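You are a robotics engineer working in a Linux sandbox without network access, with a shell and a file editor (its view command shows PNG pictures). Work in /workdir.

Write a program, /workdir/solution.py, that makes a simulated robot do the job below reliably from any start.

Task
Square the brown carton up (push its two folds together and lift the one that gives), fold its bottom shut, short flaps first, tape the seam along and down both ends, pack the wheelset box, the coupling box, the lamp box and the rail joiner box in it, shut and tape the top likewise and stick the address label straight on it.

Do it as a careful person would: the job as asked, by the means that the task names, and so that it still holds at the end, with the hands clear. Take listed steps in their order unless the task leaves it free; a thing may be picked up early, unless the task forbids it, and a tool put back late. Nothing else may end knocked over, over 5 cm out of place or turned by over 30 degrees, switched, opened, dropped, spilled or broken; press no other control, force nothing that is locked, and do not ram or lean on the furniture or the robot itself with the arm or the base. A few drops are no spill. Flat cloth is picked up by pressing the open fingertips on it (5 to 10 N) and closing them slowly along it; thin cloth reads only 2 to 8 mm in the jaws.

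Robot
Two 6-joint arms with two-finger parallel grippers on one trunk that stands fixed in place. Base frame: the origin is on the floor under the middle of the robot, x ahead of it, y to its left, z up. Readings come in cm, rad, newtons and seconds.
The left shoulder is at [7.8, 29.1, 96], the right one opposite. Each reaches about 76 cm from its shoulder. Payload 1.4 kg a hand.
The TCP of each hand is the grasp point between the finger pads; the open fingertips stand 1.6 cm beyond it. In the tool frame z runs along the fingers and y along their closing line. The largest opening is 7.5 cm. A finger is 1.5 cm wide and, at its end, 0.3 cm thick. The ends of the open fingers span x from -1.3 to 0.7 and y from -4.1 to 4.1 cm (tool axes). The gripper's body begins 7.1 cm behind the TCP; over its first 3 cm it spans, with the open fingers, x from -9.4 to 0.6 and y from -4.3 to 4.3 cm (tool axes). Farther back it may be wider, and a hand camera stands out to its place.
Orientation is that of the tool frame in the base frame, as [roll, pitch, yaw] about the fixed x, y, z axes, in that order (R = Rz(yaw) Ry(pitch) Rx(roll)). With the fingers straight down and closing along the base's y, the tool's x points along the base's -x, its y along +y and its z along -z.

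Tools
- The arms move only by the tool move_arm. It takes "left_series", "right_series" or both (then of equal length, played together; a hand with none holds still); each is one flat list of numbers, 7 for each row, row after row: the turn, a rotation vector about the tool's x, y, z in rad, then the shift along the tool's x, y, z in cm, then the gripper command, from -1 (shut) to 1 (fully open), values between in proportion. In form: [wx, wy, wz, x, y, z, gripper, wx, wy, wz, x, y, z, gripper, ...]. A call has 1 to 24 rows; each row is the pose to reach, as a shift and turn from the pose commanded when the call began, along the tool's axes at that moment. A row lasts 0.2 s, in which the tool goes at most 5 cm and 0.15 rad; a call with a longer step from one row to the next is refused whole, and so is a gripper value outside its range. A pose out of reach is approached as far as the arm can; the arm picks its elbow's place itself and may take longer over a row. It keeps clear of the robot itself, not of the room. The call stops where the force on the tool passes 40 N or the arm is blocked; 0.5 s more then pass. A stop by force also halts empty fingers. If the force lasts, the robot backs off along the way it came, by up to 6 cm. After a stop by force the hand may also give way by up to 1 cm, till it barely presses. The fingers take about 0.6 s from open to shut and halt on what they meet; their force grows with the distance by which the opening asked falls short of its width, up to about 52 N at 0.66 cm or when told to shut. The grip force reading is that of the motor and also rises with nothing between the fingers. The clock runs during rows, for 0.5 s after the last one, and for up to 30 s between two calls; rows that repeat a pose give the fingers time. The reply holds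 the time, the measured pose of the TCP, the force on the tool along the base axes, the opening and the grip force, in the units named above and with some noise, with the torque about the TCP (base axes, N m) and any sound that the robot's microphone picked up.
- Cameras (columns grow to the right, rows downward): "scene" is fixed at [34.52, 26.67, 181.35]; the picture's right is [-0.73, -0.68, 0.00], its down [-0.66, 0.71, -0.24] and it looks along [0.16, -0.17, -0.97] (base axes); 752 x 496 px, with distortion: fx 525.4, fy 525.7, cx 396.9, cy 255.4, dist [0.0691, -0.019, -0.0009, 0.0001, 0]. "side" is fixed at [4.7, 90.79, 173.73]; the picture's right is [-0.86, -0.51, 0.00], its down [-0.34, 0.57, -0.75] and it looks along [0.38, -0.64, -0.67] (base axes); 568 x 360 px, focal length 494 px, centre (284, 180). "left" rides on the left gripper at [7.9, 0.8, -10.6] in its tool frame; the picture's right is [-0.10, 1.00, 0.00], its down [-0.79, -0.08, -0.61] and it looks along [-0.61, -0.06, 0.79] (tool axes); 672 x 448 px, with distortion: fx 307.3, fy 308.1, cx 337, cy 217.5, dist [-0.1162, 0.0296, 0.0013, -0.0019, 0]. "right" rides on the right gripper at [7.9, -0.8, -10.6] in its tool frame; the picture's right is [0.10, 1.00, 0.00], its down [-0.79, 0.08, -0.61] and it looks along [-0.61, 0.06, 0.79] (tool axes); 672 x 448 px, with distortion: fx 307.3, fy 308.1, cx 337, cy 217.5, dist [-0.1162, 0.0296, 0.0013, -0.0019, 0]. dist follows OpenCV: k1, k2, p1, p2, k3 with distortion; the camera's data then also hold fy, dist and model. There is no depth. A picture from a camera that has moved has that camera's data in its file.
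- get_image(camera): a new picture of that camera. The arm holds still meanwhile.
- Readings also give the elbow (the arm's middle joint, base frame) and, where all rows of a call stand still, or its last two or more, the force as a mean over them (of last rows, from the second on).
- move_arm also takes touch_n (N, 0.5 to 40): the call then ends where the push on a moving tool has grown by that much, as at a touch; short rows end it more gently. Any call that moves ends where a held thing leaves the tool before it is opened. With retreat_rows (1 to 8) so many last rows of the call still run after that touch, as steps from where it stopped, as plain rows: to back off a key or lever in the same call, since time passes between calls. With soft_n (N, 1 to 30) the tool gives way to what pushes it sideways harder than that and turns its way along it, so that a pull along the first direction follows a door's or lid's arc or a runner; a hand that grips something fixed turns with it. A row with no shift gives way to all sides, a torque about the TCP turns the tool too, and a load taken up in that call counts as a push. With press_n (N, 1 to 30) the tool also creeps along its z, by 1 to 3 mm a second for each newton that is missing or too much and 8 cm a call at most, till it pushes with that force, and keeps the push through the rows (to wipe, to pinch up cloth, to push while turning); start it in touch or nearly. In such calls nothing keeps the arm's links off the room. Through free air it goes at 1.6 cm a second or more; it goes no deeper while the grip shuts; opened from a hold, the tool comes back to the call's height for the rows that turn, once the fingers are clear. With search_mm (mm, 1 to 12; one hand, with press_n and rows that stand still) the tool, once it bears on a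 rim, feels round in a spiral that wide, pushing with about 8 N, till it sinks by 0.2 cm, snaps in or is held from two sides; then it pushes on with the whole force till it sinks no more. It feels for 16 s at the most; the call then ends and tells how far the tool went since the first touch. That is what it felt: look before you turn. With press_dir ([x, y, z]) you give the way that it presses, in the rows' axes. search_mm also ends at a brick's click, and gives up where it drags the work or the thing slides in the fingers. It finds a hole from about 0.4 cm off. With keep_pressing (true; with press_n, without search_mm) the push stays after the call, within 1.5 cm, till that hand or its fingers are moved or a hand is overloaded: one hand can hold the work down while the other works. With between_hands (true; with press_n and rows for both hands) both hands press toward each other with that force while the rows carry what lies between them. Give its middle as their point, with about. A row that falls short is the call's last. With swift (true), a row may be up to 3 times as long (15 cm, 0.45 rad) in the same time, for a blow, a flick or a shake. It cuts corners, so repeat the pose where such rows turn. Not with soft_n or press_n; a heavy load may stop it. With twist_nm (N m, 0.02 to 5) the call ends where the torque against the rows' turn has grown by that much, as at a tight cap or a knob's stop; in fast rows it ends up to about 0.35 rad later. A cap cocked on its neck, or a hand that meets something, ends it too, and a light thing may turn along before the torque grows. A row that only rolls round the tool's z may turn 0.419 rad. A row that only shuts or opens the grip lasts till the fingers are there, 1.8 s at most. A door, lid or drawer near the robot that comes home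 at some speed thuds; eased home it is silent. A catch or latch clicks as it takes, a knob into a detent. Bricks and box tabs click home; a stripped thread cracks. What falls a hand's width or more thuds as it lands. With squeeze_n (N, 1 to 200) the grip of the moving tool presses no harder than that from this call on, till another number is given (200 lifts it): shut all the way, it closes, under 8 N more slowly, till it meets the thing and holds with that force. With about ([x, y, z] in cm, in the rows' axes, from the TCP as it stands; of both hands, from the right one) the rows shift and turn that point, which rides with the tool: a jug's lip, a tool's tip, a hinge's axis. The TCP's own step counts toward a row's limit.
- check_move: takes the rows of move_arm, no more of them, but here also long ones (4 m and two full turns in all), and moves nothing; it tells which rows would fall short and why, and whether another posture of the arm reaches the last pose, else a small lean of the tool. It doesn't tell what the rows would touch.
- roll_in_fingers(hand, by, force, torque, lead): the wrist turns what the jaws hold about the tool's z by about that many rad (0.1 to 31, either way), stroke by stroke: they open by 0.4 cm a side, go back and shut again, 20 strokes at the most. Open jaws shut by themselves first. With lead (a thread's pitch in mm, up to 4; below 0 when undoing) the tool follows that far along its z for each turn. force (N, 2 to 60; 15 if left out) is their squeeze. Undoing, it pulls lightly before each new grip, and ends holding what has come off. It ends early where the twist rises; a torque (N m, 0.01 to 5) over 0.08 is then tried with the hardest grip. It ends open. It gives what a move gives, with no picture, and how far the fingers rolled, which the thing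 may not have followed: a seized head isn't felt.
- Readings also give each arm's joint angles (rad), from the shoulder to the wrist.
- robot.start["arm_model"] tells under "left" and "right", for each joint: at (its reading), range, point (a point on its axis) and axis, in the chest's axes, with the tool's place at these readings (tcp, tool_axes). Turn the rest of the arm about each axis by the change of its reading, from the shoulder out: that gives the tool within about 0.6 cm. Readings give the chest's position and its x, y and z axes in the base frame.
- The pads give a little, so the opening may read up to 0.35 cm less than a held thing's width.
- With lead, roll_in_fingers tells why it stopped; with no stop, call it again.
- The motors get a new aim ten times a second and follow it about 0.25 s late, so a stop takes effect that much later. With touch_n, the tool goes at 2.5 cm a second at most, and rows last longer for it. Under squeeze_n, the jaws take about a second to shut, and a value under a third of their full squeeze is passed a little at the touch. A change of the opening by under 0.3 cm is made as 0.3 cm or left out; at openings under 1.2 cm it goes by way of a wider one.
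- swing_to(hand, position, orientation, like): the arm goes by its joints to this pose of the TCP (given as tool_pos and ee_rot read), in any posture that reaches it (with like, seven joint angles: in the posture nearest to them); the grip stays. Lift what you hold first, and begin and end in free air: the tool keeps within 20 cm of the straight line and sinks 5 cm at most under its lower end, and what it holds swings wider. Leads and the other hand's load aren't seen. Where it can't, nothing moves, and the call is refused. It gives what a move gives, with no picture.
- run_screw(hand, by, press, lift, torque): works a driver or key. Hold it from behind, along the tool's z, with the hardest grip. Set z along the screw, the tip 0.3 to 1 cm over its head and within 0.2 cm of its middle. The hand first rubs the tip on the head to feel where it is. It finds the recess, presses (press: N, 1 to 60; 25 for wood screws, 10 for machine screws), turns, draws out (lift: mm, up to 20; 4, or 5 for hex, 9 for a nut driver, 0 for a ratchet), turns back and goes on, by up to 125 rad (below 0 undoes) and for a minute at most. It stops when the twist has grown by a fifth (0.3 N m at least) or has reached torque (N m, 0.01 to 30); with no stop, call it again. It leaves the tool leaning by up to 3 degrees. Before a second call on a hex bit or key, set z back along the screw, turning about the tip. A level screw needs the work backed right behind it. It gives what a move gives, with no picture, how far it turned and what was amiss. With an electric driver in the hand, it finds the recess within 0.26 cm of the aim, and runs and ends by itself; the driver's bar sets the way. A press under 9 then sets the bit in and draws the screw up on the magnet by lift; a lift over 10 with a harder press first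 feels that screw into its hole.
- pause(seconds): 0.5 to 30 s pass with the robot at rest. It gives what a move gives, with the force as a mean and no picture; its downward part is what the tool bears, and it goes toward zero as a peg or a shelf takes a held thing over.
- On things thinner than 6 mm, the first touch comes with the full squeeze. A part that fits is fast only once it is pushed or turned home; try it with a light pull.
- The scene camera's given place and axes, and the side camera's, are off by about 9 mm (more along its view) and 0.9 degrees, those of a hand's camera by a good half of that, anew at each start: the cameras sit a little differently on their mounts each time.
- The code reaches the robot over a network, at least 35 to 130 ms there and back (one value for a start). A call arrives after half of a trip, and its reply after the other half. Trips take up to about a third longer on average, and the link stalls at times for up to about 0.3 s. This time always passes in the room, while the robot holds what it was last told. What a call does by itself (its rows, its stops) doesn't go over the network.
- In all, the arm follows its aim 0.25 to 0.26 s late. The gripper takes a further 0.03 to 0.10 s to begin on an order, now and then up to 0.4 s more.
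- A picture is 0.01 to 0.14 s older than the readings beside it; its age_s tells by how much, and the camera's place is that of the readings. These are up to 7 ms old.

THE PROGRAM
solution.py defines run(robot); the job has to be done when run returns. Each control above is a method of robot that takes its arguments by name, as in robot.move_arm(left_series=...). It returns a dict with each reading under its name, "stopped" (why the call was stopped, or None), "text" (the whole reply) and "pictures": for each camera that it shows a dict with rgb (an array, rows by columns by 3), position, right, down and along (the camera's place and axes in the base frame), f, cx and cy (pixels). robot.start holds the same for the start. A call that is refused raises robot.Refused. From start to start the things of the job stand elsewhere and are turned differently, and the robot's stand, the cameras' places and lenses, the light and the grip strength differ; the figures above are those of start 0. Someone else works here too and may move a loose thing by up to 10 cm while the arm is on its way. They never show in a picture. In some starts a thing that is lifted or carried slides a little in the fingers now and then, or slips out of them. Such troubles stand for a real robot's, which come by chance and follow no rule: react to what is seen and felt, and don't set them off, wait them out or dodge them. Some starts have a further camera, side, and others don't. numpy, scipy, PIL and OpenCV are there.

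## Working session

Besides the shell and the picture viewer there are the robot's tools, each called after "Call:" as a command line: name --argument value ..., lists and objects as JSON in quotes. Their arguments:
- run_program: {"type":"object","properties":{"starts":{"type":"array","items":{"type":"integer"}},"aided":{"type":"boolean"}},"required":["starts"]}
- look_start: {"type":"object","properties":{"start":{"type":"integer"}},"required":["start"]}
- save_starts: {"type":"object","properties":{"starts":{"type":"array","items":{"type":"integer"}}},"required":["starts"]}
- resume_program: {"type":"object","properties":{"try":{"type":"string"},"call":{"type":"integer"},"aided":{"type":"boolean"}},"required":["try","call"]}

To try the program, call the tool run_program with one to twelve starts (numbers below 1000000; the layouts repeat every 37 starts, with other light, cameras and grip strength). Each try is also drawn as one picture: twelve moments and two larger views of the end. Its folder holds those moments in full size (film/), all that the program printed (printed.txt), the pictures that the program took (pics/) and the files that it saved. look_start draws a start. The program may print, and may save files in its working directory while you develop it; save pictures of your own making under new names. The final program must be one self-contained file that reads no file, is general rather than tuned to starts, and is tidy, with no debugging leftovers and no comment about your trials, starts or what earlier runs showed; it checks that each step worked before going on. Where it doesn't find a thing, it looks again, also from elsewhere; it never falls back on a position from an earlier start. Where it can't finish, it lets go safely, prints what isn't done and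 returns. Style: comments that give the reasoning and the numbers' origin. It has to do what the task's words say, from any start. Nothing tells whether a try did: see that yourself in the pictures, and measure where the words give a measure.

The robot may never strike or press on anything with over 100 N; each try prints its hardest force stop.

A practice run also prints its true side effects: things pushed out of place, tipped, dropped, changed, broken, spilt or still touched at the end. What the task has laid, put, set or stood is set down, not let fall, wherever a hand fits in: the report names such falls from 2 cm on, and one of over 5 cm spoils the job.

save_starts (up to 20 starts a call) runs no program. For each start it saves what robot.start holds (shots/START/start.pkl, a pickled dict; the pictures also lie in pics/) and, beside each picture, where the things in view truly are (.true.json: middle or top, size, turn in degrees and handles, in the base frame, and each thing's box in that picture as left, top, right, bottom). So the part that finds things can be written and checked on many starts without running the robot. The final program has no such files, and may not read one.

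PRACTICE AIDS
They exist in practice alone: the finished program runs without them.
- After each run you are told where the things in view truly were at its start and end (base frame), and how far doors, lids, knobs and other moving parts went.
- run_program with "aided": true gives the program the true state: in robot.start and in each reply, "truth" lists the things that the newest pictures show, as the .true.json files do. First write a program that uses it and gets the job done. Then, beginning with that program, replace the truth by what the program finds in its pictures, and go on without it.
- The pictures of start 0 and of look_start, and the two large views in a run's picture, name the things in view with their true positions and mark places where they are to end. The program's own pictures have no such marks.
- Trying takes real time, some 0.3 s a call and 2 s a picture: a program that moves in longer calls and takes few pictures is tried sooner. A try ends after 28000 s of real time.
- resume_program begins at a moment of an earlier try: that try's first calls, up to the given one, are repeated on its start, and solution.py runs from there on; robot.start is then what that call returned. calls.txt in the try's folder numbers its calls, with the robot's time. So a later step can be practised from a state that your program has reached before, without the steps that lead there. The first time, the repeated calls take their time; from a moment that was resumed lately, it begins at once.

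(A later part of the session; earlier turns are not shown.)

Call:
run_program --starts '[3,33,0,32,36,21,1,5,6,7]' --aided true

```text
start 3: the program ran to its end; ended at 982 s after 460 calls; force stops 0; side effects: none; picture: runs/096_start3/film.png
truly, at the start (base frame, cm): brown carton middle [44.9, 33.0, 80.2], turned -79.0 degrees; wheelset box middle [70.1, -20.5, 83.1], turned 165.0 degrees; brown carton inside top [41.0, 32.2, 87.6], turned -79.0 degrees; coupling box middle [72.7, -11.5, 82.6], turned 167.0 degrees; lamp box middle [60.2, -17.8, 82.8], turned 163.0 degrees; rail joiner box middle [62.9, -8.8, 82.7], turned 163.0 degrees; address label middle [50.1, -10.1, 88.9], turned 75.0 degrees; label feeder middle [47.6, -9.4, 85.1], turned 75.0 degrees; brown carton back bottom flap middle [39.6, 17.1, 81.1], turned to 0.0 degrees (shut 90.0, open 0.0); brown carton front bottom flap middle [36.8, 31.3, 80.2], turned to 0.0 degrees (shut 90.0, open 0.0); spares board middle [60.8, -13.0, 80.7], turned 75.0 degrees; brown carton left bottom flap middle [36.5, 34.6, 80.8], turned to 0.0 degrees (shut 90.0, open 0.0); brown carton back wall middle [47.7, 18.7, 81.1], turned to 178.0 degrees (shut 90.0, open 0.0); brown carton left wall middle [44.2, 36.2, 80.8], turned to 2.0 degrees (shut 90.0, open 0.0); brown carton back top flap middle [55.8, 20.4, 81.1], turned to 0.0 degrees (shut 90.0, open 0.0); brown carton front top flap middle [53.0, 34.6, 80.2], turned to 0.0 degrees (shut 90.0, open 0.0)
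truly, at the end (base frame, cm): brown carton middle [53.3, 27.8, 84.7], turned -104.0 degrees; wheelset box middle [50.8, 34.3, 82.4], turned 75.0 degrees; brown carton inside top [46.1, 29.7, 80.8], turned -104.0 degrees; coupling box middle [45.6, 10.6, 81.2], turned -166.0 degrees; lamp box middle [60.2, -17.8, 82.8], turned 163.0 degrees; rail joiner box middle [62.9, -8.8, 82.7], turned 163.0 degrees; address label middle [50.1, -10.1, 88.9], turned 75.0 degrees; red tape gun middle [40.8, 63.4, 82.9], turned 108.0 degrees; brown carton left top flap middle [48.7, 40.0, 92.6], turned to -0.0 degrees (shut 90.0, open 0.0); brown carton back top flap middle [39.0, 31.5, 93.0], turned to 1.1 degrees (shut 90.0, open 0.0); brown carton left wall middle [48.7, 40.0, 84.7], turned to 89.8 degrees (shut 90.0, open 0.0); brown carton back wall middle [38.9, 31.5, 84.7], turned to 90.2 degrees (shut 90.0, open 0.0); brown carton left bottom flap middle [47.8, 36.4, 80.5], turned to 89.7 degrees (shut 90.0, open 0.0); brown carton back bottom flap middle [42.5, 30.6, 80.2], turned to 90.1 degrees (shut 90.0, open 0.0); brown carton front top flap middle [53.3, 27.9, 93.0], turned to 0.6 degrees (shut 90.0, open 0.0); brown carton right top flap middle [43.5, 19.3, 92.6], turned to 0.0 degrees (shut 90.0, open 0.0)
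truly, parts that move: brown carton back bottom flap turns from 90 (shut) to 0 (open) degrees: 0 at the start, 0 to 90.3 on the way, 90.1 at the end; brown carton front bottom flap turns from 90 (shut) to 0 (open) degrees: 0 at the start, -0.2 to 90.3 on the way, 90.1 at the end; brown carton left bottom flap turns from 90 (shut) to 0 (open) degrees: 0 at the start, -0.4 to 136.5 on the way, 89.7 at the end; brown carton back wall turns from 90 (shut) to 0 (open) degrees: 178 at the start, 45 to 178 on the way, 90.2 at the end; brown carton left wall turns from 90 (shut) to 0 (open) degrees: 2 at the start, 2 to 135 on the way, 89.8 at the end; brown carton back top flap turns from 90 (shut) to 0 (open) degrees: 0 at the start, 0 to 1.7 on the way, 1.1 at the end; brown carton front top flap turns from 90 (shut) to 0 (open) degrees: 0 at the start, 0 to 1.2 on the way, 0.6 at the end; brown carton left top flap turns from 90 (shut) to 0 (open) degrees: 0 at the start, 0 to 0 on the way, -0 at the end
[9] ## drew 377 coupling box [ 72.7 -11.2] -14 -> [ 70.6 -16.9] -19 ease 0.2
[9] a move was stopped: stopped in row 9 (right hand): the held thing left the tool;.
[9] there is no way for the left hand to [ 29.  55. 100.] and the right hand to [44.  6. 92.].
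[9] the coupling box is not to be found.
[9] the coupling box is not to be found.
[9] the coupling box is not to be found.
[9] the coupling box is not to be found.
[9] FAILED at call 452 Snag('the coupling box is not to be found') ['attempt:1394']
[9] end call 460 t 982.0 real 1290 s

start 33: the program ran to its end; ended at 1405 s after 651 calls; force stops 0; side effects: none; picture: runs/096_start33/film.png
truly, at the start (base frame, cm): brown carton middle [48.0, 25.5, 80.2], turned -90.0 degrees; wheelset box middle [45.0, -7.7, 83.1], turned 0.0 degrees; brown carton inside top [44.0, 25.5, 87.6], turned -90.0 degrees; coupling box middle [44.9, -17.1, 82.6], turned 2.0 degrees; lamp box middle [55.3, -7.7, 82.8], turned -2.0 degrees; rail joiner box middle [55.0, -17.1, 82.7], turned -2.0 degrees; address label middle [67.0, -12.5, 88.9], turned -90.0 degrees; brown carton front bottom flap middle [39.7, 25.5, 80.2], turned to 0.0 degrees (shut 90.0, open 0.0); brown carton left bottom flap middle [40.1, 28.8, 80.8], turned to 0.0 degrees (shut 90.0, open 0.0); spares board middle [56.0, -12.5, 80.7], turned -90.0 degrees; brown carton back bottom flap middle [39.7, 11.0, 81.1], turned to 0.0 degrees (shut 90.0, open 0.0); brown carton left wall middle [48.0, 28.8, 80.8], turned to 2.0 degrees (shut 90.0, open 0.0); brown carton right bottom flap middle [40.1, 7.7, 80.4], turned to -0.0 degrees (shut 90.0, open 0.0); brown carton back wall middle [48.0, 11.0, 81.1], turned to 178.0 degrees (shut 90.0, open 0.0); brown carton right wall middle [48.0, 7.7, 80.4], turned to 2.0 degrees (shut 90.0, open 0.0); brown carton left top flap middle [55.9, 28.8, 80.8], turned to 0.0 degrees (shut 90.0, open 0.0)
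truly, at the end (base frame, cm): brown carton middle [52.9, 12.5, 84.7], turned -113.0 degrees; wheelset box middle [51.6, 18.1, 82.4], turned 68.0 degrees; brown carton inside top [46.1, 15.4, 80.8], turned -113.0 degrees; coupling box middle [47.4, 9.3, 81.9], turned 70.0 degrees; lamp box middle [45.9, 20.5, 82.1], turned 67.0 degrees; rail joiner box middle [42.9, 11.6, 82.0], turned -111.0 degrees; address label middle [43.9, 15.9, 89.5], turned -24.0 degrees; red tape gun middle [51.0, 48.3, 82.9], turned 1.0 degrees; brown carton left wall middle [50.3, 25.3, 84.7], turned to 89.8 degrees (shut 90.0, open 0.0); brown carton left top flap middle [48.8, 21.9, 88.9], turned to 90.0 degrees (shut 90.0, open 0.0); brown carton back wall middle [39.3, 18.3, 84.7], turned to 90.2 degrees (shut 90.0, open 0.0); brown carton back top flap middle [42.6, 16.9, 89.3], turned to 90.3 degrees (shut 90.0, open 0.0); brown carton left bottom flap middle [48.8, 21.9, 80.5], turned to 89.7 degrees (shut 90.0, open 0.0)
truly, parts that move: brown carton front bottom flap turns from 90 (shut) to 0 (open) degrees: 0 at the start, -0.8 to 90.3 on the way, 90 at the end; brown carton left bottom flap turns from 90 (shut) to 0 (open) degrees: 0 at the start, -1 to 136.6 on the way, 89.7 at the end; brown carton back bottom flap turns from 90 (shut) to 0 (open) degrees: 0 at the start, -0.6 to 90.3 on the way, 90 at the end; brown carton left wall turns from 90 (shut) to 0 (open) degrees: 2 at the start, 2 to 135 on the way, 89.8 at the end; brown carton right bottom flap turns from 90 (shut) to 0 (open) degrees: -0 at the start, -0.9 to 135.9 on the way, 89.7 at the end; brown carton back wall turns from 90 (shut) to 0 (open) degrees: 178 at the start, 45 to 178 on the way, 90.2 at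 the end; brown carton right wall turns from 90 (shut) to 0 (open) degrees: 2 at the start, 2 to 135 on the way, 89.8 at the end; brown carton left top flap turns from 90 (shut) to 0 (open) degrees: 0 at the start, 0 to 129.8 on the way, 90 at the end
[11] a move was stopped: stopped in row 4 (left hand): the held thing left the tool; .
[16] ## label 616 (([-0.3, -0.5]), (-2.5)) true (([-0.6, -0.4,  0.6]), -1.5, 5)
[16] ## label 651 (([-0.4, -0.5]), (-0.4)) true (([-0.7, -0.4, -0.1]), -1.5, 0)
[16] end call 651 t 1403.4 real 1725 s

start 0: the program ran to its end; ended at 1321 s after 625 calls; force stops 0; side effects: none; picture: runs/096_start0/film.png
truly, at the start (base frame, cm): brown carton middle [48.3, 27.5, 80.2], turned -67.0 degrees; wheelset box middle [51.1, -7.7, 83.1], turned -2.0 degrees; brown carton inside top [44.7, 25.9, 87.6], turned -67.0 degrees; coupling box middle [50.7, -17.1, 82.6], turned 0.0 degrees; lamp box middle [61.4, -8.1, 82.8], turned -4.0 degrees; rail joiner box middle [60.8, -17.4, 82.7], turned -4.0 degrees; address label middle [73.0, -13.2, 88.9], turned -92.0 degrees; brown carton front bottom flap middle [40.8, 24.2, 80.2], turned to 0.0 degrees (shut 90.0, open 0.0); brown carton left bottom flap middle [39.8, 27.3, 80.8], turned to 0.0 degrees (shut 90.0, open 0.0); brown carton back bottom flap middle [46.5, 10.9, 81.1], turned to 0.0 degrees (shut 90.0, open 0.0); spares board middle [62.0, -12.9, 80.7], turned -92.0 degrees; brown carton right bottom flap middle [48.2, 8.1, 80.4], turned to -0.0 degrees (shut 90.0, open 0.0); brown carton left wall middle [47.0, 30.5, 80.8], turned to 2.0 degrees (shut 90.0, open 0.0); brown carton back wall middle [54.1, 14.2, 81.1], turned to 178.0 degrees (shut 90.0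, open 0.0); brown carton right wall middle [55.4, 11.2, 80.4], turned to 2.0 degrees (shut 90.0, open 0.0); brown carton left top flap middle [54.3, 33.6, 80.8], turned to 0.0 degrees (shut 90.0, open 0.0)
truly, at the end (base frame, cm): brown carton middle [55.5, 11.3, 84.7], turned -112.0 degrees; wheelset box middle [53.4, 16.7, 82.4], turned 69.0 degrees; brown carton inside top [48.6, 14.0, 80.8], turned -112.0 degrees; lamp box middle [48.5, 18.9, 82.1], turned 69.0 degrees; rail joiner box middle [45.2, 10.2, 82.0], turned -111.0 degrees; address label middle [46.0, 15.0, 89.5], turned -22.0 degrees; red tape gun middle [57.2, 48.7, 82.9], turned 1.0 degrees; brown carton left wall middle [52.6, 23.9, 84.7], turned to 89.8 degrees (shut 90.0, open 0.0); brown carton left top flap middle [51.2, 20.5, 88.9], turned to 89.9 degrees (shut 90.0, open 0.0); brown carton back wall middle [41.7, 16.8, 84.7], turned to 90.2 degrees (shut 90.0, open 0.0); brown carton back top flap middle [45.1, 15.4, 89.3], turned to 90.2 degrees (shut 90.0, open 0.0)
truly, parts that move: brown carton front bottom flap turns from 90 (shut) to 0 (open) degrees: 0 at the start, -0.6 to 90.3 on the way, 90 at the end; brown carton left bottom flap turns from 90 (shut) to 0 (open) degrees: 0 at the start, 0 to 136.3 on the way, 89.7 at the end; brown carton back bottom flap turns from 90 (shut) to 0 (open) degrees: 0 at the start, -0.2 to 90.3 on the way, 90 at the end; brown carton right bottom flap turns from 90 (shut) to 0 (open) degrees: -0 at the start, -1.6 to 135.6 on the way, 89.7 at the end; brown carton left wall turns from 90 (shut) to 0 (open) degrees: 2 at the start, 2 to 135 on the way, 89.8 at the end; brown carton back wall turns from 90 (shut) to 0 (open) degrees: 178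 at the start, 45 to 178 on the way, 90.2 at the end; brown carton right wall turns from 90 (shut) to 0 (open) degrees: 2 at the start, 2 to 135 on the way, 89.8 at the end; brown carton left top flap turns from 90 (shut) to 0 (open) degrees: 0 at the start, 0 to 129.8 on the way, 89.9 at the end
[16] ## label 592 (([-0. , -0.1]), (0.6)) true (([-0.1,  0.1,  0.6]), 0.0, 3)
[16] ## label 625 (([-0.1, -0.2]), (0.5)) true (([-0.2,  0.1, -0.1]), 0.4, 0)
[16] end call 625 t 1319.4 real 1737 s

start 32: the program ran to its end; ended at 1450 s after 657 calls; force stops 0; side effects: none; picture: runs/096_start32/film.png
truly, at the start (base frame, cm): brown carton middle [43.0, 15.5, 80.2], turned -90.0 degrees; wheelset box middle [40.0, -17.7, 83.1], turned 0.0 degrees; brown carton inside top [39.0, 15.5, 87.6], turned -90.0 degrees; coupling box middle [39.9, -27.1, 82.6], turned 2.0 degrees; lamp box middle [50.3, -17.7, 82.8], turned -2.0 degrees; rail joiner box middle [50.0, -27.1, 82.7], turned -2.0 degrees; address label middle [62.0, -22.5, 88.9], turned -90.0 degrees; brown carton left bottom flap middle [35.1, 18.8, 80.8], turned to 0.0 degrees (shut 90.0, open 0.0); brown carton front bottom flap middle [34.7, 15.5, 80.2], turned to 0.0 degrees (shut 90.0, open 0.0); brown carton left wall middle [43.0, 18.8, 80.8], turned to 2.0 degrees (shut 90.0, open 0.0); red tape gun middle [46.0, 37.5, 82.9], turned 0.0 degrees; brown carton left top flap middle [50.9, 18.8, 80.8], turned to 0.0 degrees (shut 90.0, open 0.0); brown carton front top flap middle [51.3, 15.5, 80.2], turned to 0.0 degrees (shut 90.0, open 0.0); brown carton back bottom flap middle [34.7, 1.0, 81.1], turned to 0.0 degrees (shut 90.0, open 0.0); brown carton back wall middle [43.0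, 1.0, 81.1], turned to 178.0 degrees (shut 90.0, open 0.0); brown carton right bottom flap middle [35.1, -2.3, 80.4], turned to -0.0 degrees (shut 90.0, open 0.0)
truly, at the end (base frame, cm): brown carton middle [52.0, 11.9, 84.7], turned -118.0 degrees; wheelset box middle [49.8, 18.2, 82.4], turned 61.0 degrees; brown carton inside top [45.4, 15.5, 80.8], turned -118.0 degrees; coupling box middle [46.1, 9.3, 81.9], turned 64.0 degrees; lamp box middle [45.5, 20.5, 82.1], turned 63.0 degrees; rail joiner box middle [41.1, 11.5, 82.0], turned 63.0 degrees; address label middle [62.0, -22.5, 88.9], turned -90.0 degrees; red tape gun middle [35.3, 58.5, 82.9], turned 102.0 degrees; brown carton back top flap middle [37.5, 19.8, 92.6], turned to -26.5 degrees (shut 90.0, open 0.0); brown carton back wall middle [38.9, 19.0, 84.8], turned to 90.1 degrees (shut 90.0, open 0.0); brown carton left top flap middle [48.8, 21.6, 89.2], turned to 85.4 degrees (shut 90.0, open 0.0); brown carton left wall middle [50.5, 24.9, 84.8], turned to 89.9 degrees (shut 90.0, open 0.0); brown carton left bottom flap middle [48.8, 21.6, 80.6], turned to 89.7 degrees (shut 90.0, open 0.0); spares board middle [51.0, -22.5, 80.7], turned -90.0 degrees; brown carton back bottom flap middle [42.1, 17.3, 80.2], turned to 89.9 degrees (shut 90.0, open 0.0)
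truly, parts that move: brown carton left bottom flap turns from 90 (shut) to 0 (open) degrees: 0 at the start, -0.1 to 136.2 on the way, 89.7 at the end; brown carton front bottom flap turns from 90 (shut) to 0 (open) degrees: 0 at the start, -1.3 to 90.3 on the way, 89.9 at the end; brown carton left wall turns from 90 (shut) to 0 (open) degrees: 2 at the start, 2 to 135 on the way, 89.9 at the end; brown carton left top flap turns from 90 (shut) to 0 (open) degrees: 0 at the start, 0 to 129.8 on the way, 85.4 at the end; brown carton front top flap turns from 90 (shut) to 0 (open) degrees: 0 at the start, -0.3 to 75.6 on the way, 36.3 at the end; brown carton back bottom flap turns from 90 (shut) to 0 (open) degrees: 0 at the start, -0.5 to 90.3 on the way, 89.9 at the end; brown carton back wall turns from 90 (shut) to 0 (open) degrees: 178 at the start, 45 to 178 on the way, 90.1 at the end; brown carton right bottom flap turns from 90 (shut) to 0 (open) degrees: -0 at the start, -1.2 to 135.9 on the way, 89.7 at the end
[6] a move was stopped: stopped in row 12 (left hand): the held thing left the tool;.
[6] ## find_gun 196: ev 99 [53.9 40.2 88. ] ypr [151  -1 -91] | true [54.5 39.5 88.1] ypr [148   2 -90] off 0.9 cm 4 deg
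[6] ## topple 199 True
[6] ## find_gun 204: ev 106 [58.5 43.2 87.2] ypr [100 -20 -90] | true [58.3 42.5 87.3] ypr [100 -21 -90] off 0.8 cm 1 deg
[6] ## carry 207 grip [3.1 0.  1.4] [-0.3  0.  -1. ] width 2.18
[6] ## find_gun 218: ev 91 [36.7 61.6 82.7] ypr [105  -5   1] | true [36.9 60.7 82.4] ypr [103   0   0] off 1.0 cm 5 deg
[13] the far flap stands up again.
[13] the fingers missed the flap.
[13] the fingers missed the flap.
[13] the fingers missed the flap.
[13] the fingers missed the flap.
[13] the fingers missed the flap.
[13] FAILED at call 649 Snag('the fingers missed the flap') ['attempt:1394']
[13] end call 657 t 1450.1 real 1825 s

start 36: the program ran to its end; ended at 1352 s after 628 calls; force stops 0; side effects: none; picture: runs/096_start36/film.png
truly, at the start (base frame, cm): wheelset box middle [45.0, -7.7, 83.1], turned 0.0 degrees; brown carton inside top [44.0, 25.5, 87.6], turned -90.0 degrees; coupling box middle [44.9, -17.1, 82.6], turned 2.0 degrees; lamp box middle [55.3, -7.7, 82.8], turned -2.0 degrees; rail joiner box middle [55.0, -17.1, 82.7], turned -2.0 degrees; address label middle [67.0, -12.5, 88.9], turned -90.0 degrees; brown carton left bottom flap middle [40.1, 28.8, 80.8], turned to 0.0 degrees (shut 90.0, open 0.0); brown carton front bottom flap middle [39.7, 25.5, 80.2], turned to 0.0 degrees (shut 90.0, open 0.0); spares board middle [56.0, -12.5, 80.7], turned -90.0 degrees; brown carton back bottom flap middle [39.7, 11.0, 81.1], turned to 0.0 degrees (shut 90.0, open 0.0); brown carton left wall middle [48.0, 28.8, 80.8], turned to 2.0 degrees (shut 90.0, open 0.0); brown carton back wall middle [48.0, 11.0, 81.1], turned to 178.0 degrees (shut 90.0, open 0.0); brown carton left top flap middle [55.9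, 28.8, 80.8], turned to 0.0 degrees (shut 90.0, open 0.0); brown carton front top flap middle [56.3, 25.5, 80.2], turned to 0.0 degrees (shut 90.0, open 0.0); label feeder middle [69.6, -12.5, 85.1], turned -90.0 degrees; brown carton back top flap middle [56.3, 11.0, 81.1], turned to 0.0 degrees (shut 90.0, open 0.0)
truly, at the end (base frame, cm): brown carton middle [52.3, 11.0, 84.7], turned -114.0 degrees; wheelset box middle [50.5, 16.8, 82.4], turned 67.0 degrees; brown carton inside top [45.5, 14.1, 80.8], turned -114.0 degrees; coupling box middle [46.4, 7.7, 81.9], turned 66.0 degrees; lamp box middle [45.7, 18.9, 82.1], turned 66.0 degrees; rail joiner box middle [41.5, 10.0, 82.0], turned 66.0 degrees; address label middle [42.9, 14.9, 89.5], turned -25.0 degrees; red tape gun middle [51.2, 47.8, 82.9], turned 1.0 degrees; brown carton left wall middle [49.9, 23.8, 84.7], turned to 89.8 degrees (shut 90.0, open 0.0); brown carton left top flap middle [48.4, 20.5, 88.9], turned to 89.9 degrees (shut 90.0, open 0.0); brown carton back wall middle [38.7, 17.1, 84.7], turned to 90.2 degrees (shut 90.0, open 0.0); brown carton back top flap middle [42.1, 15.6, 89.3], turned to 90.3 degrees (shut 90.0, open 0.0); brown carton left bottom flap middle [48.4, 20.5, 80.5], turned to 89.7 degrees (shut 90.0, open 0.0)
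truly, parts that move: brown carton left bottom flap turns from 90 (shut) to 0 (open) degrees: 0 at the start, -0.4 to 136 on the way, 89.7 at the end; brown carton front bottom flap turns from 90 (shut) to 0 (open) degrees: 0 at the start, -1.9 to 90.3 on the way, 90 at the end; brown carton back bottom flap turns from 90 (shut) to 0 (open) degrees: 0 at the start, -1.2 to 90.3 on the way, 90 at the end; brown carton left wall turns from 90 (shut) to 0 (open) degrees: 2 at the start, 2 to 135 on the way, 89.8 at the end; brown carton back wall turns from 90 (shut) to 0 (open) degrees: 178 at the start, 45 to 178 on the way, 90.2 at the end; brown carton left top flap turns from 90 (shut) to 0 (open) degrees: 0 at the start, 0 to 129.8 on the way, 89.9 at the end; brown carton front top flap turns from 90 (shut) to 0 (open) degrees: 0 at the start, 0 to 90.3 on the way, 90.2 at the end; brown carton back top flap turns from 90 (shut) to 0 (open) degrees: 0 at the start, -1.8 to 90.3 on the way, 90.3 at the end
[16] ## label 594 (([-0.5, -0.2]), (-0.5)) true (([-0.3, -0. ,  0.7]), -0.6, 8)
[16] ## label 628 (([-0.3, -0.2]), (0.0)) true (([-0.4, -0. , -0.1]), -0.6, 0)
[16] end call 628 t 1350.3 real 1718 s

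start 21: the program ran to its end; ended at 1411 s after 656 calls; force stops 0; side effects: none; picture: runs/096_start21/film.png
truly, at the start (base frame, cm): brown carton middle [51.7, 28.0, 80.2], turned -98.0 degrees; wheelset box middle [51.5, -2.9, 83.1], turned -3.0 degrees; brown carton inside top [47.7, 28.5, 87.6], turned -98.0 degrees; coupling box middle [50.9, -12.2, 82.6], turned -1.0 degrees; lamp box middle [61.8, -3.4, 82.8], turned -5.0 degrees; rail joiner box middle [61.0, -12.8, 82.7], turned -5.0 degrees; address label middle [73.2, -8.8, 88.9], turned -93.0 degrees; brown carton back bottom flap middle [41.5, 14.7, 81.1], turned to 0.0 degrees (shut 90.0, open 0.0); brown carton front bottom flap middle [43.5, 29.1, 80.2], turned to 0.0 degrees (shut 90.0, open 0.0); brown carton left bottom flap middle [44.3, 32.3, 80.8], turned to 0.0 degrees (shut 90.0, open 0.0); brown carton back wall middle [49.7, 13.6, 81.1], turned to 178.0 degrees (shut 90.0, open 0.0); brown carton left wall middle [52.1, 31.2, 80.8], turned to 2.0 degrees (shut 90.0, open 0.0); spares board middle [62.2, -8.2, 80.7], turned -93.0 degrees; brown carton right wall middle [49.2, 10.4, 80.4], turned to 2.0 degrees (shut 90.0, open 0.0); brown carton back top flap middle [57.8, 12.5, 81.1], turned to 0.0 degrees (shut 90.0, open 0.0); brown carton left top flap middle [59.9, 30.1, 80.8], turned to 0.0 degrees (shut 90.0, open 0.0)
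truly, at the end (base frame, cm): brown carton middle [55.4, 16.4, 84.7], turned -107.0 degrees; wheelset box middle [52.9, 22.0, 82.4], turned 73.0 degrees; brown carton inside top [48.3, 18.6, 80.8], turned -107.0 degrees; coupling box middle [49.9, 12.5, 81.9], turned 72.0 degrees; lamp box middle [47.8, 23.6, 82.1], turned 72.0 degrees; rail joiner box middle [44.9, 13.8, 82.0], turned 72.0 degrees; address label middle [46.0, 19.2, 89.5], turned -18.0 degrees; red tape gun middle [58.0, 55.4, 82.9], turned 7.0 degrees; brown carton left wall middle [51.5, 28.8, 84.7], turned to 89.8 degrees (shut 90.0, open 0.0); brown carton left top flap middle [50.4, 25.2, 88.9], turned to 89.9 degrees (shut 90.0, open 0.0); brown carton back wall middle [41.2, 20.8, 84.7], turned to 90.2 degrees (shut 90.0, open 0.0); brown carton back top flap middle [44.7, 19.7, 89.3], turned to 90.2 degrees (shut 90.0, open 0.0); brown carton left bottom flap middle [50.4, 25.2, 80.5], turned to 89.7 degrees (shut 90.0, open 0.0); brown carton back bottom flap middle [44.7, 19.7, 80.2], turned to 90.0 degrees (shut 90.0, open 0.0)
truly, parts that move: brown carton back bottom flap turns from 90 (shut) to 0 (open) degrees: 0 at the start, -0.4 to 90.3 on the way, 90 at the end; brown carton front bottom flap turns from 90 (shut) to 0 (open) degrees: 0 at the start, -2.4 to 90.3 on the way, 90 at the end; brown carton left bottom flap turns from 90 (shut) to 0 (open) degrees: 0 at the start, -1 to 136.5 on the way, 89.7 at the end; brown carton back wall turns from 90 (shut) to 0 (open) degrees: 178 at the start, 45 to 178 on the way, 90.2 at the end; brown carton left wall turns from 90 (shut) to 0 (open) degrees: 2 at the start, 2 to 135 on the way, 89.8 at the end; brown carton right wall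 turns from 90 (shut) to 0 (open) degrees: 2 at the start, 2 to 135 on the way, 89.8 at the end; brown carton back top flap turns from 90 (shut) to 0 (open) degrees: 0 at the start, -0.4 to 90.3 on the way, 90.2 at the end; brown carton left top flap turns from 90 (shut) to 0 (open) degrees: 0 at the start, 0 to 129.8 on the way, 89.9 at the end
[16] ## label 623 (([-0.2, -0.5]), (-1.1)) true (([-0.2, -0.2,  0.5]), -0.6, 1)
[16] ## label 656 (([-0.2, -0.5]), (-0.3)) true (([-0.2, -0.2, -0.1]), -0.6, 0)
[16] end call 656 t 1409.7 real 1744 s

start 1: the program ran to its end; ended at 1347 s after 632 calls; force stops 0; side effects: none; picture: runs/096_start1/film.png
truly, at the start (base frame, cm): brown carton middle [43.0, 20.5, 80.2], turned -90.0 degrees; wheelset box middle [40.0, -12.7, 83.1], turned 0.0 degrees; brown carton inside top [39.0, 20.5, 87.6], turned -90.0 degrees; coupling box middle [39.9, -22.1, 82.6], turned 2.0 degrees; lamp box middle [50.3, -12.7, 82.8], turned -2.0 degrees; rail joiner box middle [50.0, -22.1, 82.7], turned -2.0 degrees; address label middle [62.0, -17.5, 88.9], turned -90.0 degrees; spares board middle [51.0, -17.5, 80.7], turned -90.0 degrees; brown carton back bottom flap middle [34.7, 6.0, 81.1], turned to 0.0 degrees (shut 90.0, open 0.0); brown carton right bottom flap middle [35.1, 2.7, 80.4], turned to -0.0 degrees (shut 90.0, open 0.0); brown carton front bottom flap middle [34.7, 20.5, 80.2], turned to 0.0 degrees (shut 90.0, open 0.0); brown carton left bottom flap middle [35.1, 23.8, 80.8], turned to 0.0 degrees (shut 90.0, open 0.0); label feeder middle [64.6, -17.5, 85.1], turned -90.0 degrees; brown carton back wall middle [43.0, 6.0, 81.1], turned to 178.0 degrees (shut 90.0, open 0.0); brown carton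 right wall middle [43.0, 2.7, 80.4], turned to 2.0 degrees (shut 90.0, open 0.0); brown carton left wall middle [43.0, 23.8, 80.8], turned to 2.0 degrees (shut 90.0, open 0.0)
truly, at the end (base frame, cm): brown carton middle [52.3, 10.8, 84.7], turned -114.0 degrees; wheelset box middle [50.5, 16.8, 82.4], turned 67.0 degrees; brown carton inside top [45.5, 13.8, 80.8], turned -114.0 degrees; coupling box middle [46.7, 7.9, 81.9], turned 64.0 degrees; lamp box middle [45.5, 19.2, 82.1], turned 65.0 degrees; rail joiner box middle [41.3, 9.8, 82.0], turned 65.0 degrees; address label middle [43.2, 14.8, 89.5], turned -25.0 degrees; red tape gun middle [45.8, 42.9, 82.9], turned 0.0 degrees; brown carton left wall middle [49.9, 23.6, 84.7], turned to 89.8 degrees (shut 90.0, open 0.0); brown carton left top flap middle [48.4, 20.2, 88.9], turned to 89.9 degrees (shut 90.0, open 0.0); brown carton back wall middle [38.7, 16.8, 84.7], turned to 90.2 degrees (shut 90.0, open 0.0); brown carton back top flap middle [42.1, 15.3, 89.3], turned to 90.2 degrees (shut 90.0, open 0.0); brown carton left bottom flap middle [48.4, 20.2, 80.5], turned to 89.7 degrees (shut 90.0, open 0.0)
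truly, parts that move: brown carton back bottom flap turns from 90 (shut) to 0 (open) degrees: 0 at the start, -0.5 to 90.3 on the way, 90 at the end; brown carton right bottom flap turns from 90 (shut) to 0 (open) degrees: -0 at the start, -0.7 to 135.7 on the way, 89.7 at the end; brown carton front bottom flap turns from 90 (shut) to 0 (open) degrees: 0 at the start, -0.5 to 90.3 on the way, 90 at the end; brown carton left bottom flap turns from 90 (shut) to 0 (open) degrees: 0 at the start, -0.9 to 136.3 on the way, 89.7 at the end; brown carton back wall turns from 90 (shut) to 0 (open) degrees: 178 at the start, 45 to 178 on the way, 90.2 at the end; brown carton right wall turns from 90 (shut) to 0 (open) degrees: 2 at the start, 2 to 135 on the way, 89.8 at the end; brown carton left wall turns from 90 (shut) to 0 (open) degrees: 2 at the start, 2 to 135 on the way, 89.8 at the end; brown carton right top flap turns from 90 (shut) to 0 (open) degrees: -0 at the start, -0 to 136.4 on the way, 89.9 at the end
[16] ## label 598 (([ 0.1, -0.4]), (1.2)) true (([-0.3, -0.4,  0.5]), -0.7, 2)
[16] ## label 632 (([-0. , -0.4]), (-1.0)) true (([-0.3, -0.4, -0.1]), -0.7, 0)
[16] end call 632 t 1345.6 real 1704 s

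start 5: the program ran to its end; ended at 1316 s after 591 calls; force stops 0; side effects: none; picture: runs/096_start5/film.png
truly, at the start (base frame, cm): brown carton middle [43.0, 7.3, 80.2], turned -93.0 degrees; wheelset box middle [40.0, -22.7, 83.1], turned 0.0 degrees; brown carton inside top [39.0, 7.6, 87.6], turned -93.0 degrees; coupling box middle [39.9, -32.1, 82.6], turned 2.0 degrees; lamp box middle [50.3, -22.7, 82.8], turned -2.0 degrees; rail joiner box middle [50.0, -32.1, 82.7], turned -2.0 degrees; address label middle [62.0, -27.5, 88.9], turned -90.0 degrees; red tape gun middle [46.3, 36.6, 82.9], turned 1.0 degrees; brown carton left bottom flap middle [35.3, 11.1, 80.8], turned to 0.0 degrees (shut 90.0, open 0.0); brown carton left wall middle [43.2, 10.6, 80.8], turned to 2.0 degrees (shut 90.0, open 0.0); brown carton front bottom flap middle [34.7, 7.8, 80.2], turned to 0.0 degrees (shut 90.0, open 0.0); brown carton left top flap middle [51.0, 10.1, 80.8], turned to 0.0 degrees (shut 90.0, open 0.0); brown carton front top flap middle [51.2, 6.8, 80.2], turned to 0.0 degrees (shut 90.0, open 0.0); spares board middle [51.0, -27.5, 80.7], turned -90.0 degrees; brown carton back bottom flap middle [33.9, -6.6, 81.1], turned to 0.0 degrees (shut 90.0, open 0.0); brown carton back wall middle [42.1, -7.1, 81.1], turned to 178.0 degrees (shut 90.0, open 0.0)
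truly, at the end (base frame, cm): brown carton middle [51.9, 11.6, 84.7], turned -112.0 degrees; wheelset box middle [49.9, 17.6, 82.4], turned 69.0 degrees; brown carton inside top [45.1, 14.4, 80.8], turned -112.0 degrees; lamp box middle [44.9, 19.7, 82.1], turned 68.0 degrees; rail joiner box middle [41.2, 10.4, 82.0], turned 69.0 degrees; address label middle [62.0, -27.5, 88.9], turned -90.0 degrees; red tape gun middle [36.0, 58.6, 82.9], turned 103.0 degrees; brown carton back top flap middle [37.0, 17.6, 92.8], turned to -19.6 degrees (shut 90.0, open 0.0); brown carton left wall middle [49.1, 24.3, 84.7], turned to 89.8 degrees (shut 90.0, open 0.0); brown carton left top flap middle [47.7, 20.9, 89.2], turned to 85.5 degrees (shut 90.0, open 0.0); spares board middle [51.0, -27.5, 80.7], turned -90.0 degrees; brown carton back wall middle [38.2, 17.2, 84.7], turned to 90.2 degrees (shut 90.0, open 0.0); brown carton left bottom flap middle [47.7, 20.9, 80.5], turned to 89.7 degrees (shut 90.0, open 0.0)
truly, parts that move: brown carton left bottom flap turns from 90 (shut) to 0 (open) degrees: 0 at the start, -0.3 to 136.4 on the way, 89.7 at the end; brown carton left wall turns from 90 (shut) to 0 (open) degrees: 2 at the start, 2 to 135 on the way, 89.8 at the end; brown carton front bottom flap turns from 90 (shut) to 0 (open) degrees: 0 at the start, -2.5 to 90.3 on the way, 90 at the end; brown carton left top flap turns from 90 (shut) to 0 (open) degrees: 0 at the start, 0 to 129.8 on the way, 85.5 at the end; brown carton front top flap turns from 90 (shut) to 0 (open) degrees: 0 at the start, -0.4 to 73.6 on the way, 36.5 at the end; brown carton back bottom flap turns from 90 (shut) to 0 (open) degrees: 0 at the start, -0.2 to 90.3 on the way,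 90 at the end; brown carton back wall turns from 90 (shut) to 0 (open) degrees: 178 at the start, 45 to 178 on the way, 90.2 at the end; brown carton back top flap turns from 90 (shut) to 0 (open) degrees: 0 at the start, -44.1 to 1.5 on the way, -19.6 at the end
[6] a move was stopped: stopped in row 11 (left hand): the held thing left the tool;.
[6] ## find_gun 248: ev 157 [54.1 58.  82.5] ypr [169  -2   0] | true [54.4 58.  82.4] ypr [166   0   0] off 0.3 cm 3 deg
[6] ## drag 259 True
[6] ## find_gun 264: ev 143 [42.3 42.4 82.5] ypr [157  -1   0] | true [42.7 42.4 82.4] ypr [156   0   0] off 0.4 cm 1 deg
[6] ## carry 267 grip [3.1 0.  1.4] [-0.3  0.  -1. ] width 2.18
[6] ## find_gun 278: ev 88 [37.  61.6 82.6] ypr [103  -3  -1] | true [37.3 61.  82.4] ypr [103   0   0] off 0.6 cm 3 deg
[13] the fingers missed the flap.
[13] the fingers missed the flap.
[13] the fingers missed the flap.
[13] the fingers missed the flap.
[13] the fingers missed the flap.
[13] the fingers missed the flap.
[13] FAILED at call 583 Snag('the fingers missed the flap') ['attempt:1394']
[13] end call 591 t 1315.4 real 1585 s

start 6: the program ran to its end; ended at 1349 s after 628 calls; force stops 0; side effects: none; picture: runs/096_start6/film.png
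truly, at the start (base frame, cm): brown carton middle [48.5, 18.4, 80.2], turned -94.0 degrees; wheelset box middle [45.0, -12.7, 83.1], turned 0.0 degrees; brown carton inside top [44.5, 18.7, 87.6], turned -94.0 degrees; coupling box middle [44.9, -22.1, 82.6], turned 2.0 degrees; lamp box middle [55.3, -12.7, 82.8], turned -2.0 degrees; rail joiner box middle [55.0, -22.1, 82.7], turned -2.0 degrees; address label middle [67.0, -17.5, 88.9], turned -90.0 degrees; spares board middle [56.0, -17.5, 80.7], turned -90.0 degrees; brown carton front bottom flap middle [40.3, 19.0, 80.2], turned to 0.0 degrees (shut 90.0, open 0.0); brown carton left bottom flap middle [40.9, 22.2, 80.8], turned to 0.0 degrees (shut 90.0, open 0.0); brown carton back bottom flap middle [39.1, 4.6, 81.1], turned to 0.0 degrees (shut 90.0, open 0.0); brown carton right bottom flap middle [39.3, 1.3, 80.4], turned to -0.0 degrees (shut 90.0, open 0.0); brown carton left wall middle [48.7, 21.6, 80.8], turned to 2.0 degrees (shut 90.0, open 0.0); brown carton back wall middle [47.4, 3.9, 81.1], turned to 178.0 degrees (shut 90.0, open 0.0); brown carton right wall middle [47.1, 0.6, 80.4], turned to 2.0 degrees (shut 90.0, open 0.0); label feeder middle [69.6, -17.5, 85.1], turned -90.0 degrees
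truly, at the end (base frame, cm): brown carton middle [52.4, 11.5, 84.7], turned -115.0 degrees; wheelset box middle [50.6, 17.2, 82.4], turned 65.0 degrees; brown carton inside top [45.6, 14.6, 80.8], turned -115.0 degrees; coupling box middle [46.5, 8.1, 81.9], turned 64.0 degrees; lamp box middle [45.6, 19.7, 82.1], turned 65.0 degrees; rail joiner box middle [41.3, 10.1, 82.0], turned 65.0 degrees; address label middle [43.4, 15.5, 89.5], turned -26.0 degrees; red tape gun middle [51.0, 41.1, 82.9], turned 7.0 degrees; brown carton left wall middle [50.1, 24.3, 84.7], turned to 89.8 degrees (shut 90.0, open 0.0); brown carton left top flap middle [48.6, 20.9, 88.9], turned to 89.9 degrees (shut 90.0, open 0.0); brown carton back wall middle [38.9, 17.7, 84.7], turned to 90.2 degrees (shut 90.0, open 0.0); brown carton back top flap middle [42.2, 16.1, 89.3], turned to 90.3 degrees (shut 90.0, open 0.0); brown carton left bottom flap middle [48.6, 20.9, 80.5], turned to 89.7 degrees (shut 90.0, open 0.0)
truly, parts that move: brown carton front bottom flap turns from 90 (shut) to 0 (open) degrees: 0 at the start, -2.1 to 90.3 on the way, 90 at the end; brown carton left bottom flap turns from 90 (shut) to 0 (open) degrees: 0 at the start, -0.6 to 135.9 on the way, 89.7 at the end; brown carton back bottom flap turns from 90 (shut) to 0 (open) degrees: 0 at the start, -0.3 to 90.3 on the way, 90 at the end; brown carton right bottom flap turns from 90 (shut) to 0 (open) degrees: -0 at the start, -0.9 to 135.7 on the way, 89.7 at the end; brown carton left wall turns from 90 (shut) to 0 (open) degrees: 2 at the start, 2 to 135 on the way, 89.8 at the end; brown carton back wall turns from 90 (shut) to 0 (open) degrees: 178 at the start, 45 to 178 on the way, 90.2 at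 the end; brown carton right wall turns from 90 (shut) to 0 (open) degrees: 2 at the start, 2 to 135 on the way, 89.8 at the end; brown carton right top flap turns from 90 (shut) to 0 (open) degrees: -0 at the start, -2.4 to 136 on the way, 89.9 at the end
[16] ## label 595 (([ 0.1, -0.4]), (-1.7)) true (([ 0. , -0.2,  0.4]), -0.3, 0)
[16] ## label 628 (([ 0. , -0.4]), (-0.5)) true (([-0.1, -0.2, -0.1]), -0.3, 0)
[16] end call 628 t 1348.3 real 1766 s

start 7: the program ran to its end; ended at 1373 s after 632 calls; force stops 0; side effects: none; picture: runs/096_start7/film.png
truly, at the start (base frame, cm): brown carton middle [52.4, 20.8, 80.2], turned -105.0 degrees; wheelset box middle [51.7, -17.9, 83.1], turned 0.0 degrees; brown carton inside top [48.6, 21.8, 87.6], turned -105.0 degrees; coupling box middle [51.6, -27.3, 82.6], turned 2.0 degrees; lamp box middle [62.0, -17.9, 82.8], turned -2.0 degrees; rail joiner box middle [61.7, -27.3, 82.7], turned -2.0 degrees; address label middle [73.7, -22.6, 88.9], turned -90.0 degrees; brown carton back bottom flap middle [40.7, 9.0, 81.1], turned to 0.0 degrees (shut 90.0, open 0.0); brown carton right bottom flap middle [40.2, 5.7, 80.4], turned to -0.0 degrees (shut 90.0, open 0.0); brown carton front bottom flap middle [44.4, 23.0, 80.2], turned to 0.0 degrees (shut 90.0, open 0.0); brown carton left bottom flap middle [45.7, 26.0, 80.8], turned to 0.0 degrees (shut 90.0, open 0.0); brown carton back wall middle [48.7, 6.8, 81.1], turned to 178.0 degrees (shut 90.0, open 0.0); brown carton right wall middle [47.8, 3.6, 80.4], turned to 2.0 degrees (shut 90.0, open 0.0); brown carton left wall middle [53.3, 24.0, 80.8], turned to 2.0 degrees (shut 90.0, open 0.0); brown carton back top flap middle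 [56.6, 4.7, 81.1], turned to 0.0 degrees (shut 90.0, open 0.0); brown carton right top flap middle [55.4, 1.6, 80.4], turned to -0.0 degrees (shut 90.0, open 0.0)
truly, at the end (base frame, cm): brown carton middle [55.4, 11.6, 84.7], turned -111.0 degrees; wheelset box middle [53.3, 17.4, 82.4], turned 70.0 degrees; brown carton inside top [48.5, 14.3, 80.8], turned -111.0 degrees; coupling box middle [49.8, 9.0, 81.9], turned -110.0 degrees; lamp box middle [48.1, 19.4, 82.1], turned 69.0 degrees; rail joiner box middle [44.6, 10.0, 82.0], turned 70.0 degrees; address label middle [45.8, 14.8, 89.5], turned -22.0 degrees; red tape gun middle [55.9, 42.5, 82.9], turned -2.0 degrees; brown carton left wall middle [52.4, 24.3, 84.7], turned to 89.8 degrees (shut 90.0, open 0.0); ballast bowl middle [3.0, 82.0, 83.4], turned -90.0 degrees; brown carton left top flap middle [51.0, 20.8, 88.9], turned to 89.8 degrees (shut 90.0, open 0.0); brown carton back wall middle [41.5, 17.0, 84.7], turned to 90.2 degrees (shut 90.0, open 0.0); brown carton back top flap middle [45.0, 15.7, 89.3], turned to 90.2 degrees (shut 90.0, open 0.0)
truly, parts that move: brown carton back bottom flap turns from 90 (shut) to 0 (open) degrees: 0 at the start, -0.4 to 90.3 on the way, 90 at the end; brown carton right bottom flap turns from 90 (shut) to 0 (open) degrees: -0 at the start, -0.7 to 135 on the way, 89.7 at the end; brown carton front bottom flap turns from 90 (shut) to 0 (open) degrees: 0 at the start, 0 to 90.3 on the way, 90 at the end; brown carton left bottom flap turns from 90 (shut) to 0 (open) degrees: 0 at the start, -0.4 to 136.7 on the way, 89.7 at the end; brown carton back wall turns from 90 (shut) to 0 (open) degrees: 178 at the start, 45 to 178 on the way, 90.2 at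 the end; brown carton right wall turns from 90 (shut) to 0 (open) degrees: 2 at the start, 2 to 135 on the way, 89.8 at the end; brown carton left wall turns from 90 (shut) to 0 (open) degrees: 2 at the start, 2 to 135 on the way, 89.8 at the end; brown carton back top flap turns from 90 (shut) to 0 (open) degrees: 0 at the start, -0.1 to 90.3 on the way, 90.2 at the end
[16] ## label 598 (([-0.4, -0.2]), (-1.4)) true (([-0.5, -0.2,  0.5]), -0.4, 0)
[16] ## label 632 (([-0.5, -0.3]), (-0.1)) true (([-0.6, -0.1, -0.1]), -0.1, 0)
[16] end call 632 t 1371.6 real 1766 s
```

```bash
cd /workdir; for s in 32 5; do awk '/^\[12\]/,/FAILED/' runs/096_start$s/log.txt | cut -c1-170; echo; done; awk '/^\[9\]/,/FAILED/' runs/096_start3/log.txt | cut -c1-170; grep -h find_box runs/096_*/log.txt | cut -c1-80 | awk '{print $(NF-3), $(NF-2), $(NF-1), $NF}' | tr '\n' ';'; grep -h "lying\|^\[3\]" -A2 runs/096_start{3,21}/log.txt | cut -c1-120
```

```text
[12] call 481 t1047 fold the short flaps of the top
    496 true [44.6 14.1 84.7] -21 s0 n1 fnan l-0 rnan tilt 0 | err [0.2 0.1] 0
    505 true [44.6 14.2 84.7] -21 s0 n1 fnan l47 rnan tilt 0 | err [0.2 0.2] -0 s-0 l+2 r+nan
    514 true [44.6 14.4 84.7] -21 s0 n1 fnan l47 rnan tilt 0 | err [0.2 0.1] -0 s-0 l+2 r+nan
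    524 true [44.6 14.4 84.7] -21 s0 n1 fnan l75 rnan tilt 0 | err [0.2 0. ] 0 s-0 l-2 r+nan
[13] call 525 t1166 fold the long flaps of the top
    543 true [46.  13.4 84.7] -30 s0 n-1 fnan l84 rnan tilt 0 | err [-0.1  0.1] -1 n+1 f+nan
Once more, since the far flap stands up again.
   snag at call 543
    549 true [46.  13.4 84.7] -30 s0 n-1 fnan l84 rnan tilt 0 | err [0.  0.2] -1 s-0 n+1 f+nan l-1 r+nan
    563 true [45.3 13.9 84.7] -23 s0 n-1 fnan l84 rnan tilt 0 | err [0.1 0.2] 0
    581 true [45.6 13.8 84.7] -23 s0 n-27 fnan l85 rnan tilt 0 | err [0.5 0.1] -1 n+20 f+nan
Once more, since the fingers missed the flap.
   snag at call 585
    591 true [46.2 14.7 84.7] -27 s0 n-27 fnan l85 rnan tilt 0 | err [0.6 0.1] -1 s-0 n+22 f+nan l+4 r+nan
Once more, since the fingers missed the flap.
   snag at call 595
    601 true [46.6 15.1 84.7] -29 s0 n-26 fnan l85 rnan tilt 0 | err [0.5 0.1] -1 s-0 n+24 f+nan l+4 r+nan
    615 true [44.6 14.2 84.7] -22 s0 n-26 fnan l85 rnan tilt 0 | err [0.5 0.2] -1
Once more, since the fingers missed the flap.
   snag at call 619
    625 true [44.6 14.3 84.7] -23 s0 n-27 fnan l85 rnan tilt 0 | err [0.4 0.1] 0 s-0 n+22 f+nan l-1 r+nan
Once more, since the fingers missed the flap.
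   snag at call 629
    635 true [44.9 14.8 84.7] -25 s0 n-26 fnan l85 rnan tilt 0 | err [0.4 0. ] -0 s-0 n+22 f+nan l-1 r+nan
Once more, since the fingers missed the flap.
   snag at call 639
    645 true [45.3 15.3 84.7] -27 s0 n-26 fnan l85 rnan tilt 0 | err [0.4 0. ] -1 s-0 n+23 f+nan l+3 r+nan
FAILED at call 649 Snag('the fingers missed the flap') ['attempt:1394']

[12] call 457 t992 fold the short flaps of the top
    472 true [44.6 14.1 84.7] -22 s0 n1 fnan l0 rnan tilt 0 | err [0.2 0.1] 1
    481 true [44.6 14.1 84.7] -22 s0 n1 fnan l47 rnan tilt 0 | err [0.3 0.1] 0 s-0 l+2 r+nan
    490 true [44.8 14.4 84.7] -22 s0 n1 fnan l47 rnan tilt 0 | err [0.2 0.1] 0 s-0 l+2 r+nan
    500 true [44.8 14.4 84.7] -22 s0 n1 fnan l75 rnan tilt 0 | err [ 0.2 -0.1] 0 s-0 l-2 r+nan
[13] call 501 t1114 fold the long flaps of the top
    519 true [45.1 14.4 84.7] -22 s0 n-20 fnan l86 rnan tilt 0 | err [ 0.1 -1. ] 1 n+32 f+nan
Once more, since the fingers missed the flap.
   snag at call 523
    529 true [45.1 14.4 84.7] -22 s0 n-20 fnan l86 rnan tilt 0 | err [ 0.4 -0.1] 0 s+2 n+32 f+nan l-2 r+nan
Once more, since the fingers missed the flap.
   snag at call 533
    539 true [45.1 14.4 84.7] -22 s0 n-20 fnan l86 rnan tilt 0 | err [ 0.4 -0.1] 1 s+2 n+32 f+nan l-4 r+nan
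Once more, since the fingers missed the flap.
   snag at call 543
    549 true [45.1 14.4 84.7] -22 s0 n-20 fnan l86 rnan tilt 0 | err [ 0.4 -0.1] 0 s+2 n+32 f+nan l-4 r+nan
Once more, since the fingers missed the flap.
   snag at call 553
    559 true [45.1 14.4 84.7] -22 s0 n-20 fnan l86 rnan tilt 0 | err [ 0.3 -0.1] 1 s+2 n+32 f+nan l-4 r+nan
Once more, since the fingers missed the flap.
   snag at call 563
    569 true [45.1 14.4 84.7] -22 s0 n-20 fnan l86 rnan tilt 0 | err [ 0.3 -0.1] 1 s+2 n+32 f+nan l-4 r+nan
Once more, since the fingers missed the flap.
   snag at call 573
    579 true [45.1 14.4 84.7] -22 s0 n-20 fnan l86 rnan tilt 0 | err [ 0.3 -0.1] 1 s+2 n+32 f+nan l-4 r+nan
FAILED at call 583 Snag('the fingers missed the flap') ['attempt:1394']

[9] call 366 t809 pack the coupling box
    coupling box [ 70.6 -16.9] -19 err [-0.   0.3]
## drew 377 coupling box [ 72.7 -11.2] -14 -> [ 70.6 -16.9] -19 ease 0.2
   !! 384 ['heard: thud', 'stopped in row 9 (right hand): the held thing left the tool; the commanded pose is now the measured one']
Once more, since a move was stopped: stopped in row 9 (right hand): the held thing left the tool;.
   snag at call 384
Once more, since there is no way for the left hand to [ 29.  55. 100.] and the right hand to [44.  6. 92.].
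   snag at call 387
    393 true [46.1 29.7 84.7] -14 s0 n1 f1 l-0 r0 tilt 0 | err [0.  0.2] 1 s-0 n+1 f-1 l+0 r+0
Once more, since the coupling box is not to be found.
   snag at call 400
    406 true [46.1 29.7 84.7] -14 s0 n1 f1 l-0 r0 tilt 0 | err [0.1 0.2] -1 s-0 n+1 f-1 l+0 r+0
Once more, since the coupling box is not to be found.
   snag at call 413
    419 true [46.1 29.7 84.7] -14 s0 n1 f1 l-0 r0 tilt 0 | err [0.1 0.2] -1 s-0 n+1 f-1 l+0 r+0
Once more, since the coupling box is not to be found.
   snag at call 426
    432 true [46.1 29.7 84.7] -14 s0 n1 f1 l-0 r0 tilt 0 | err [0.1 0.2] -1 s-0 n+1 f-1 l+0 r+0
Once more, since the coupling box is not to be found.
   snag at call 439
    445 true [46.1 29.7 84.7] -14 s0 n1 f1 l-0 r0 tilt 0 | err [0.1 0.2] -1 s-0 n+1 f-1 l+0 r+0
FAILED at call 452 Snag('the coupling box is not to be found') ['attempt:1394']
err [ 0.2 -0.2];2 err [0.4 0.4];err [ 0.1 -0.1];2 err [0.4 0.5];2 err [-0. 0.4];[ 0.2 -0. ];2 err [-0.1 0.5];2 err [0. 0.4];2 err [0.2 0.4];2 err [0.2 0.2];2 err [0.1 0.3];2 err [0.3 0.4];err [0.2 0. ];[3] call 78 t181 stand the carton bottom up
    94 true [51.  25.7 87.4] -6 s-15 n0 f0 l0 r0 tilt 0 | err [0.1 0.5] 0 s+0
    106 true [51.4 27.  87.6] -6 s-0 n0 f0 l-0 r0 tilt 0 | err [0.1 0.2] 0 s+0
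--
[3] call 94 t215 stand the carton bottom up
    115 true [46.7 15.5 91.9] 0 s-0 n0 fnan l0 rnan tilt 0 | err [0.3 0. ] -0 s+0
[4] call 116 t282 fold the short flaps of the bottomawk: cmd. line:1: (FILENAME=- FNR=14) fatal: attempt to access field -2
```

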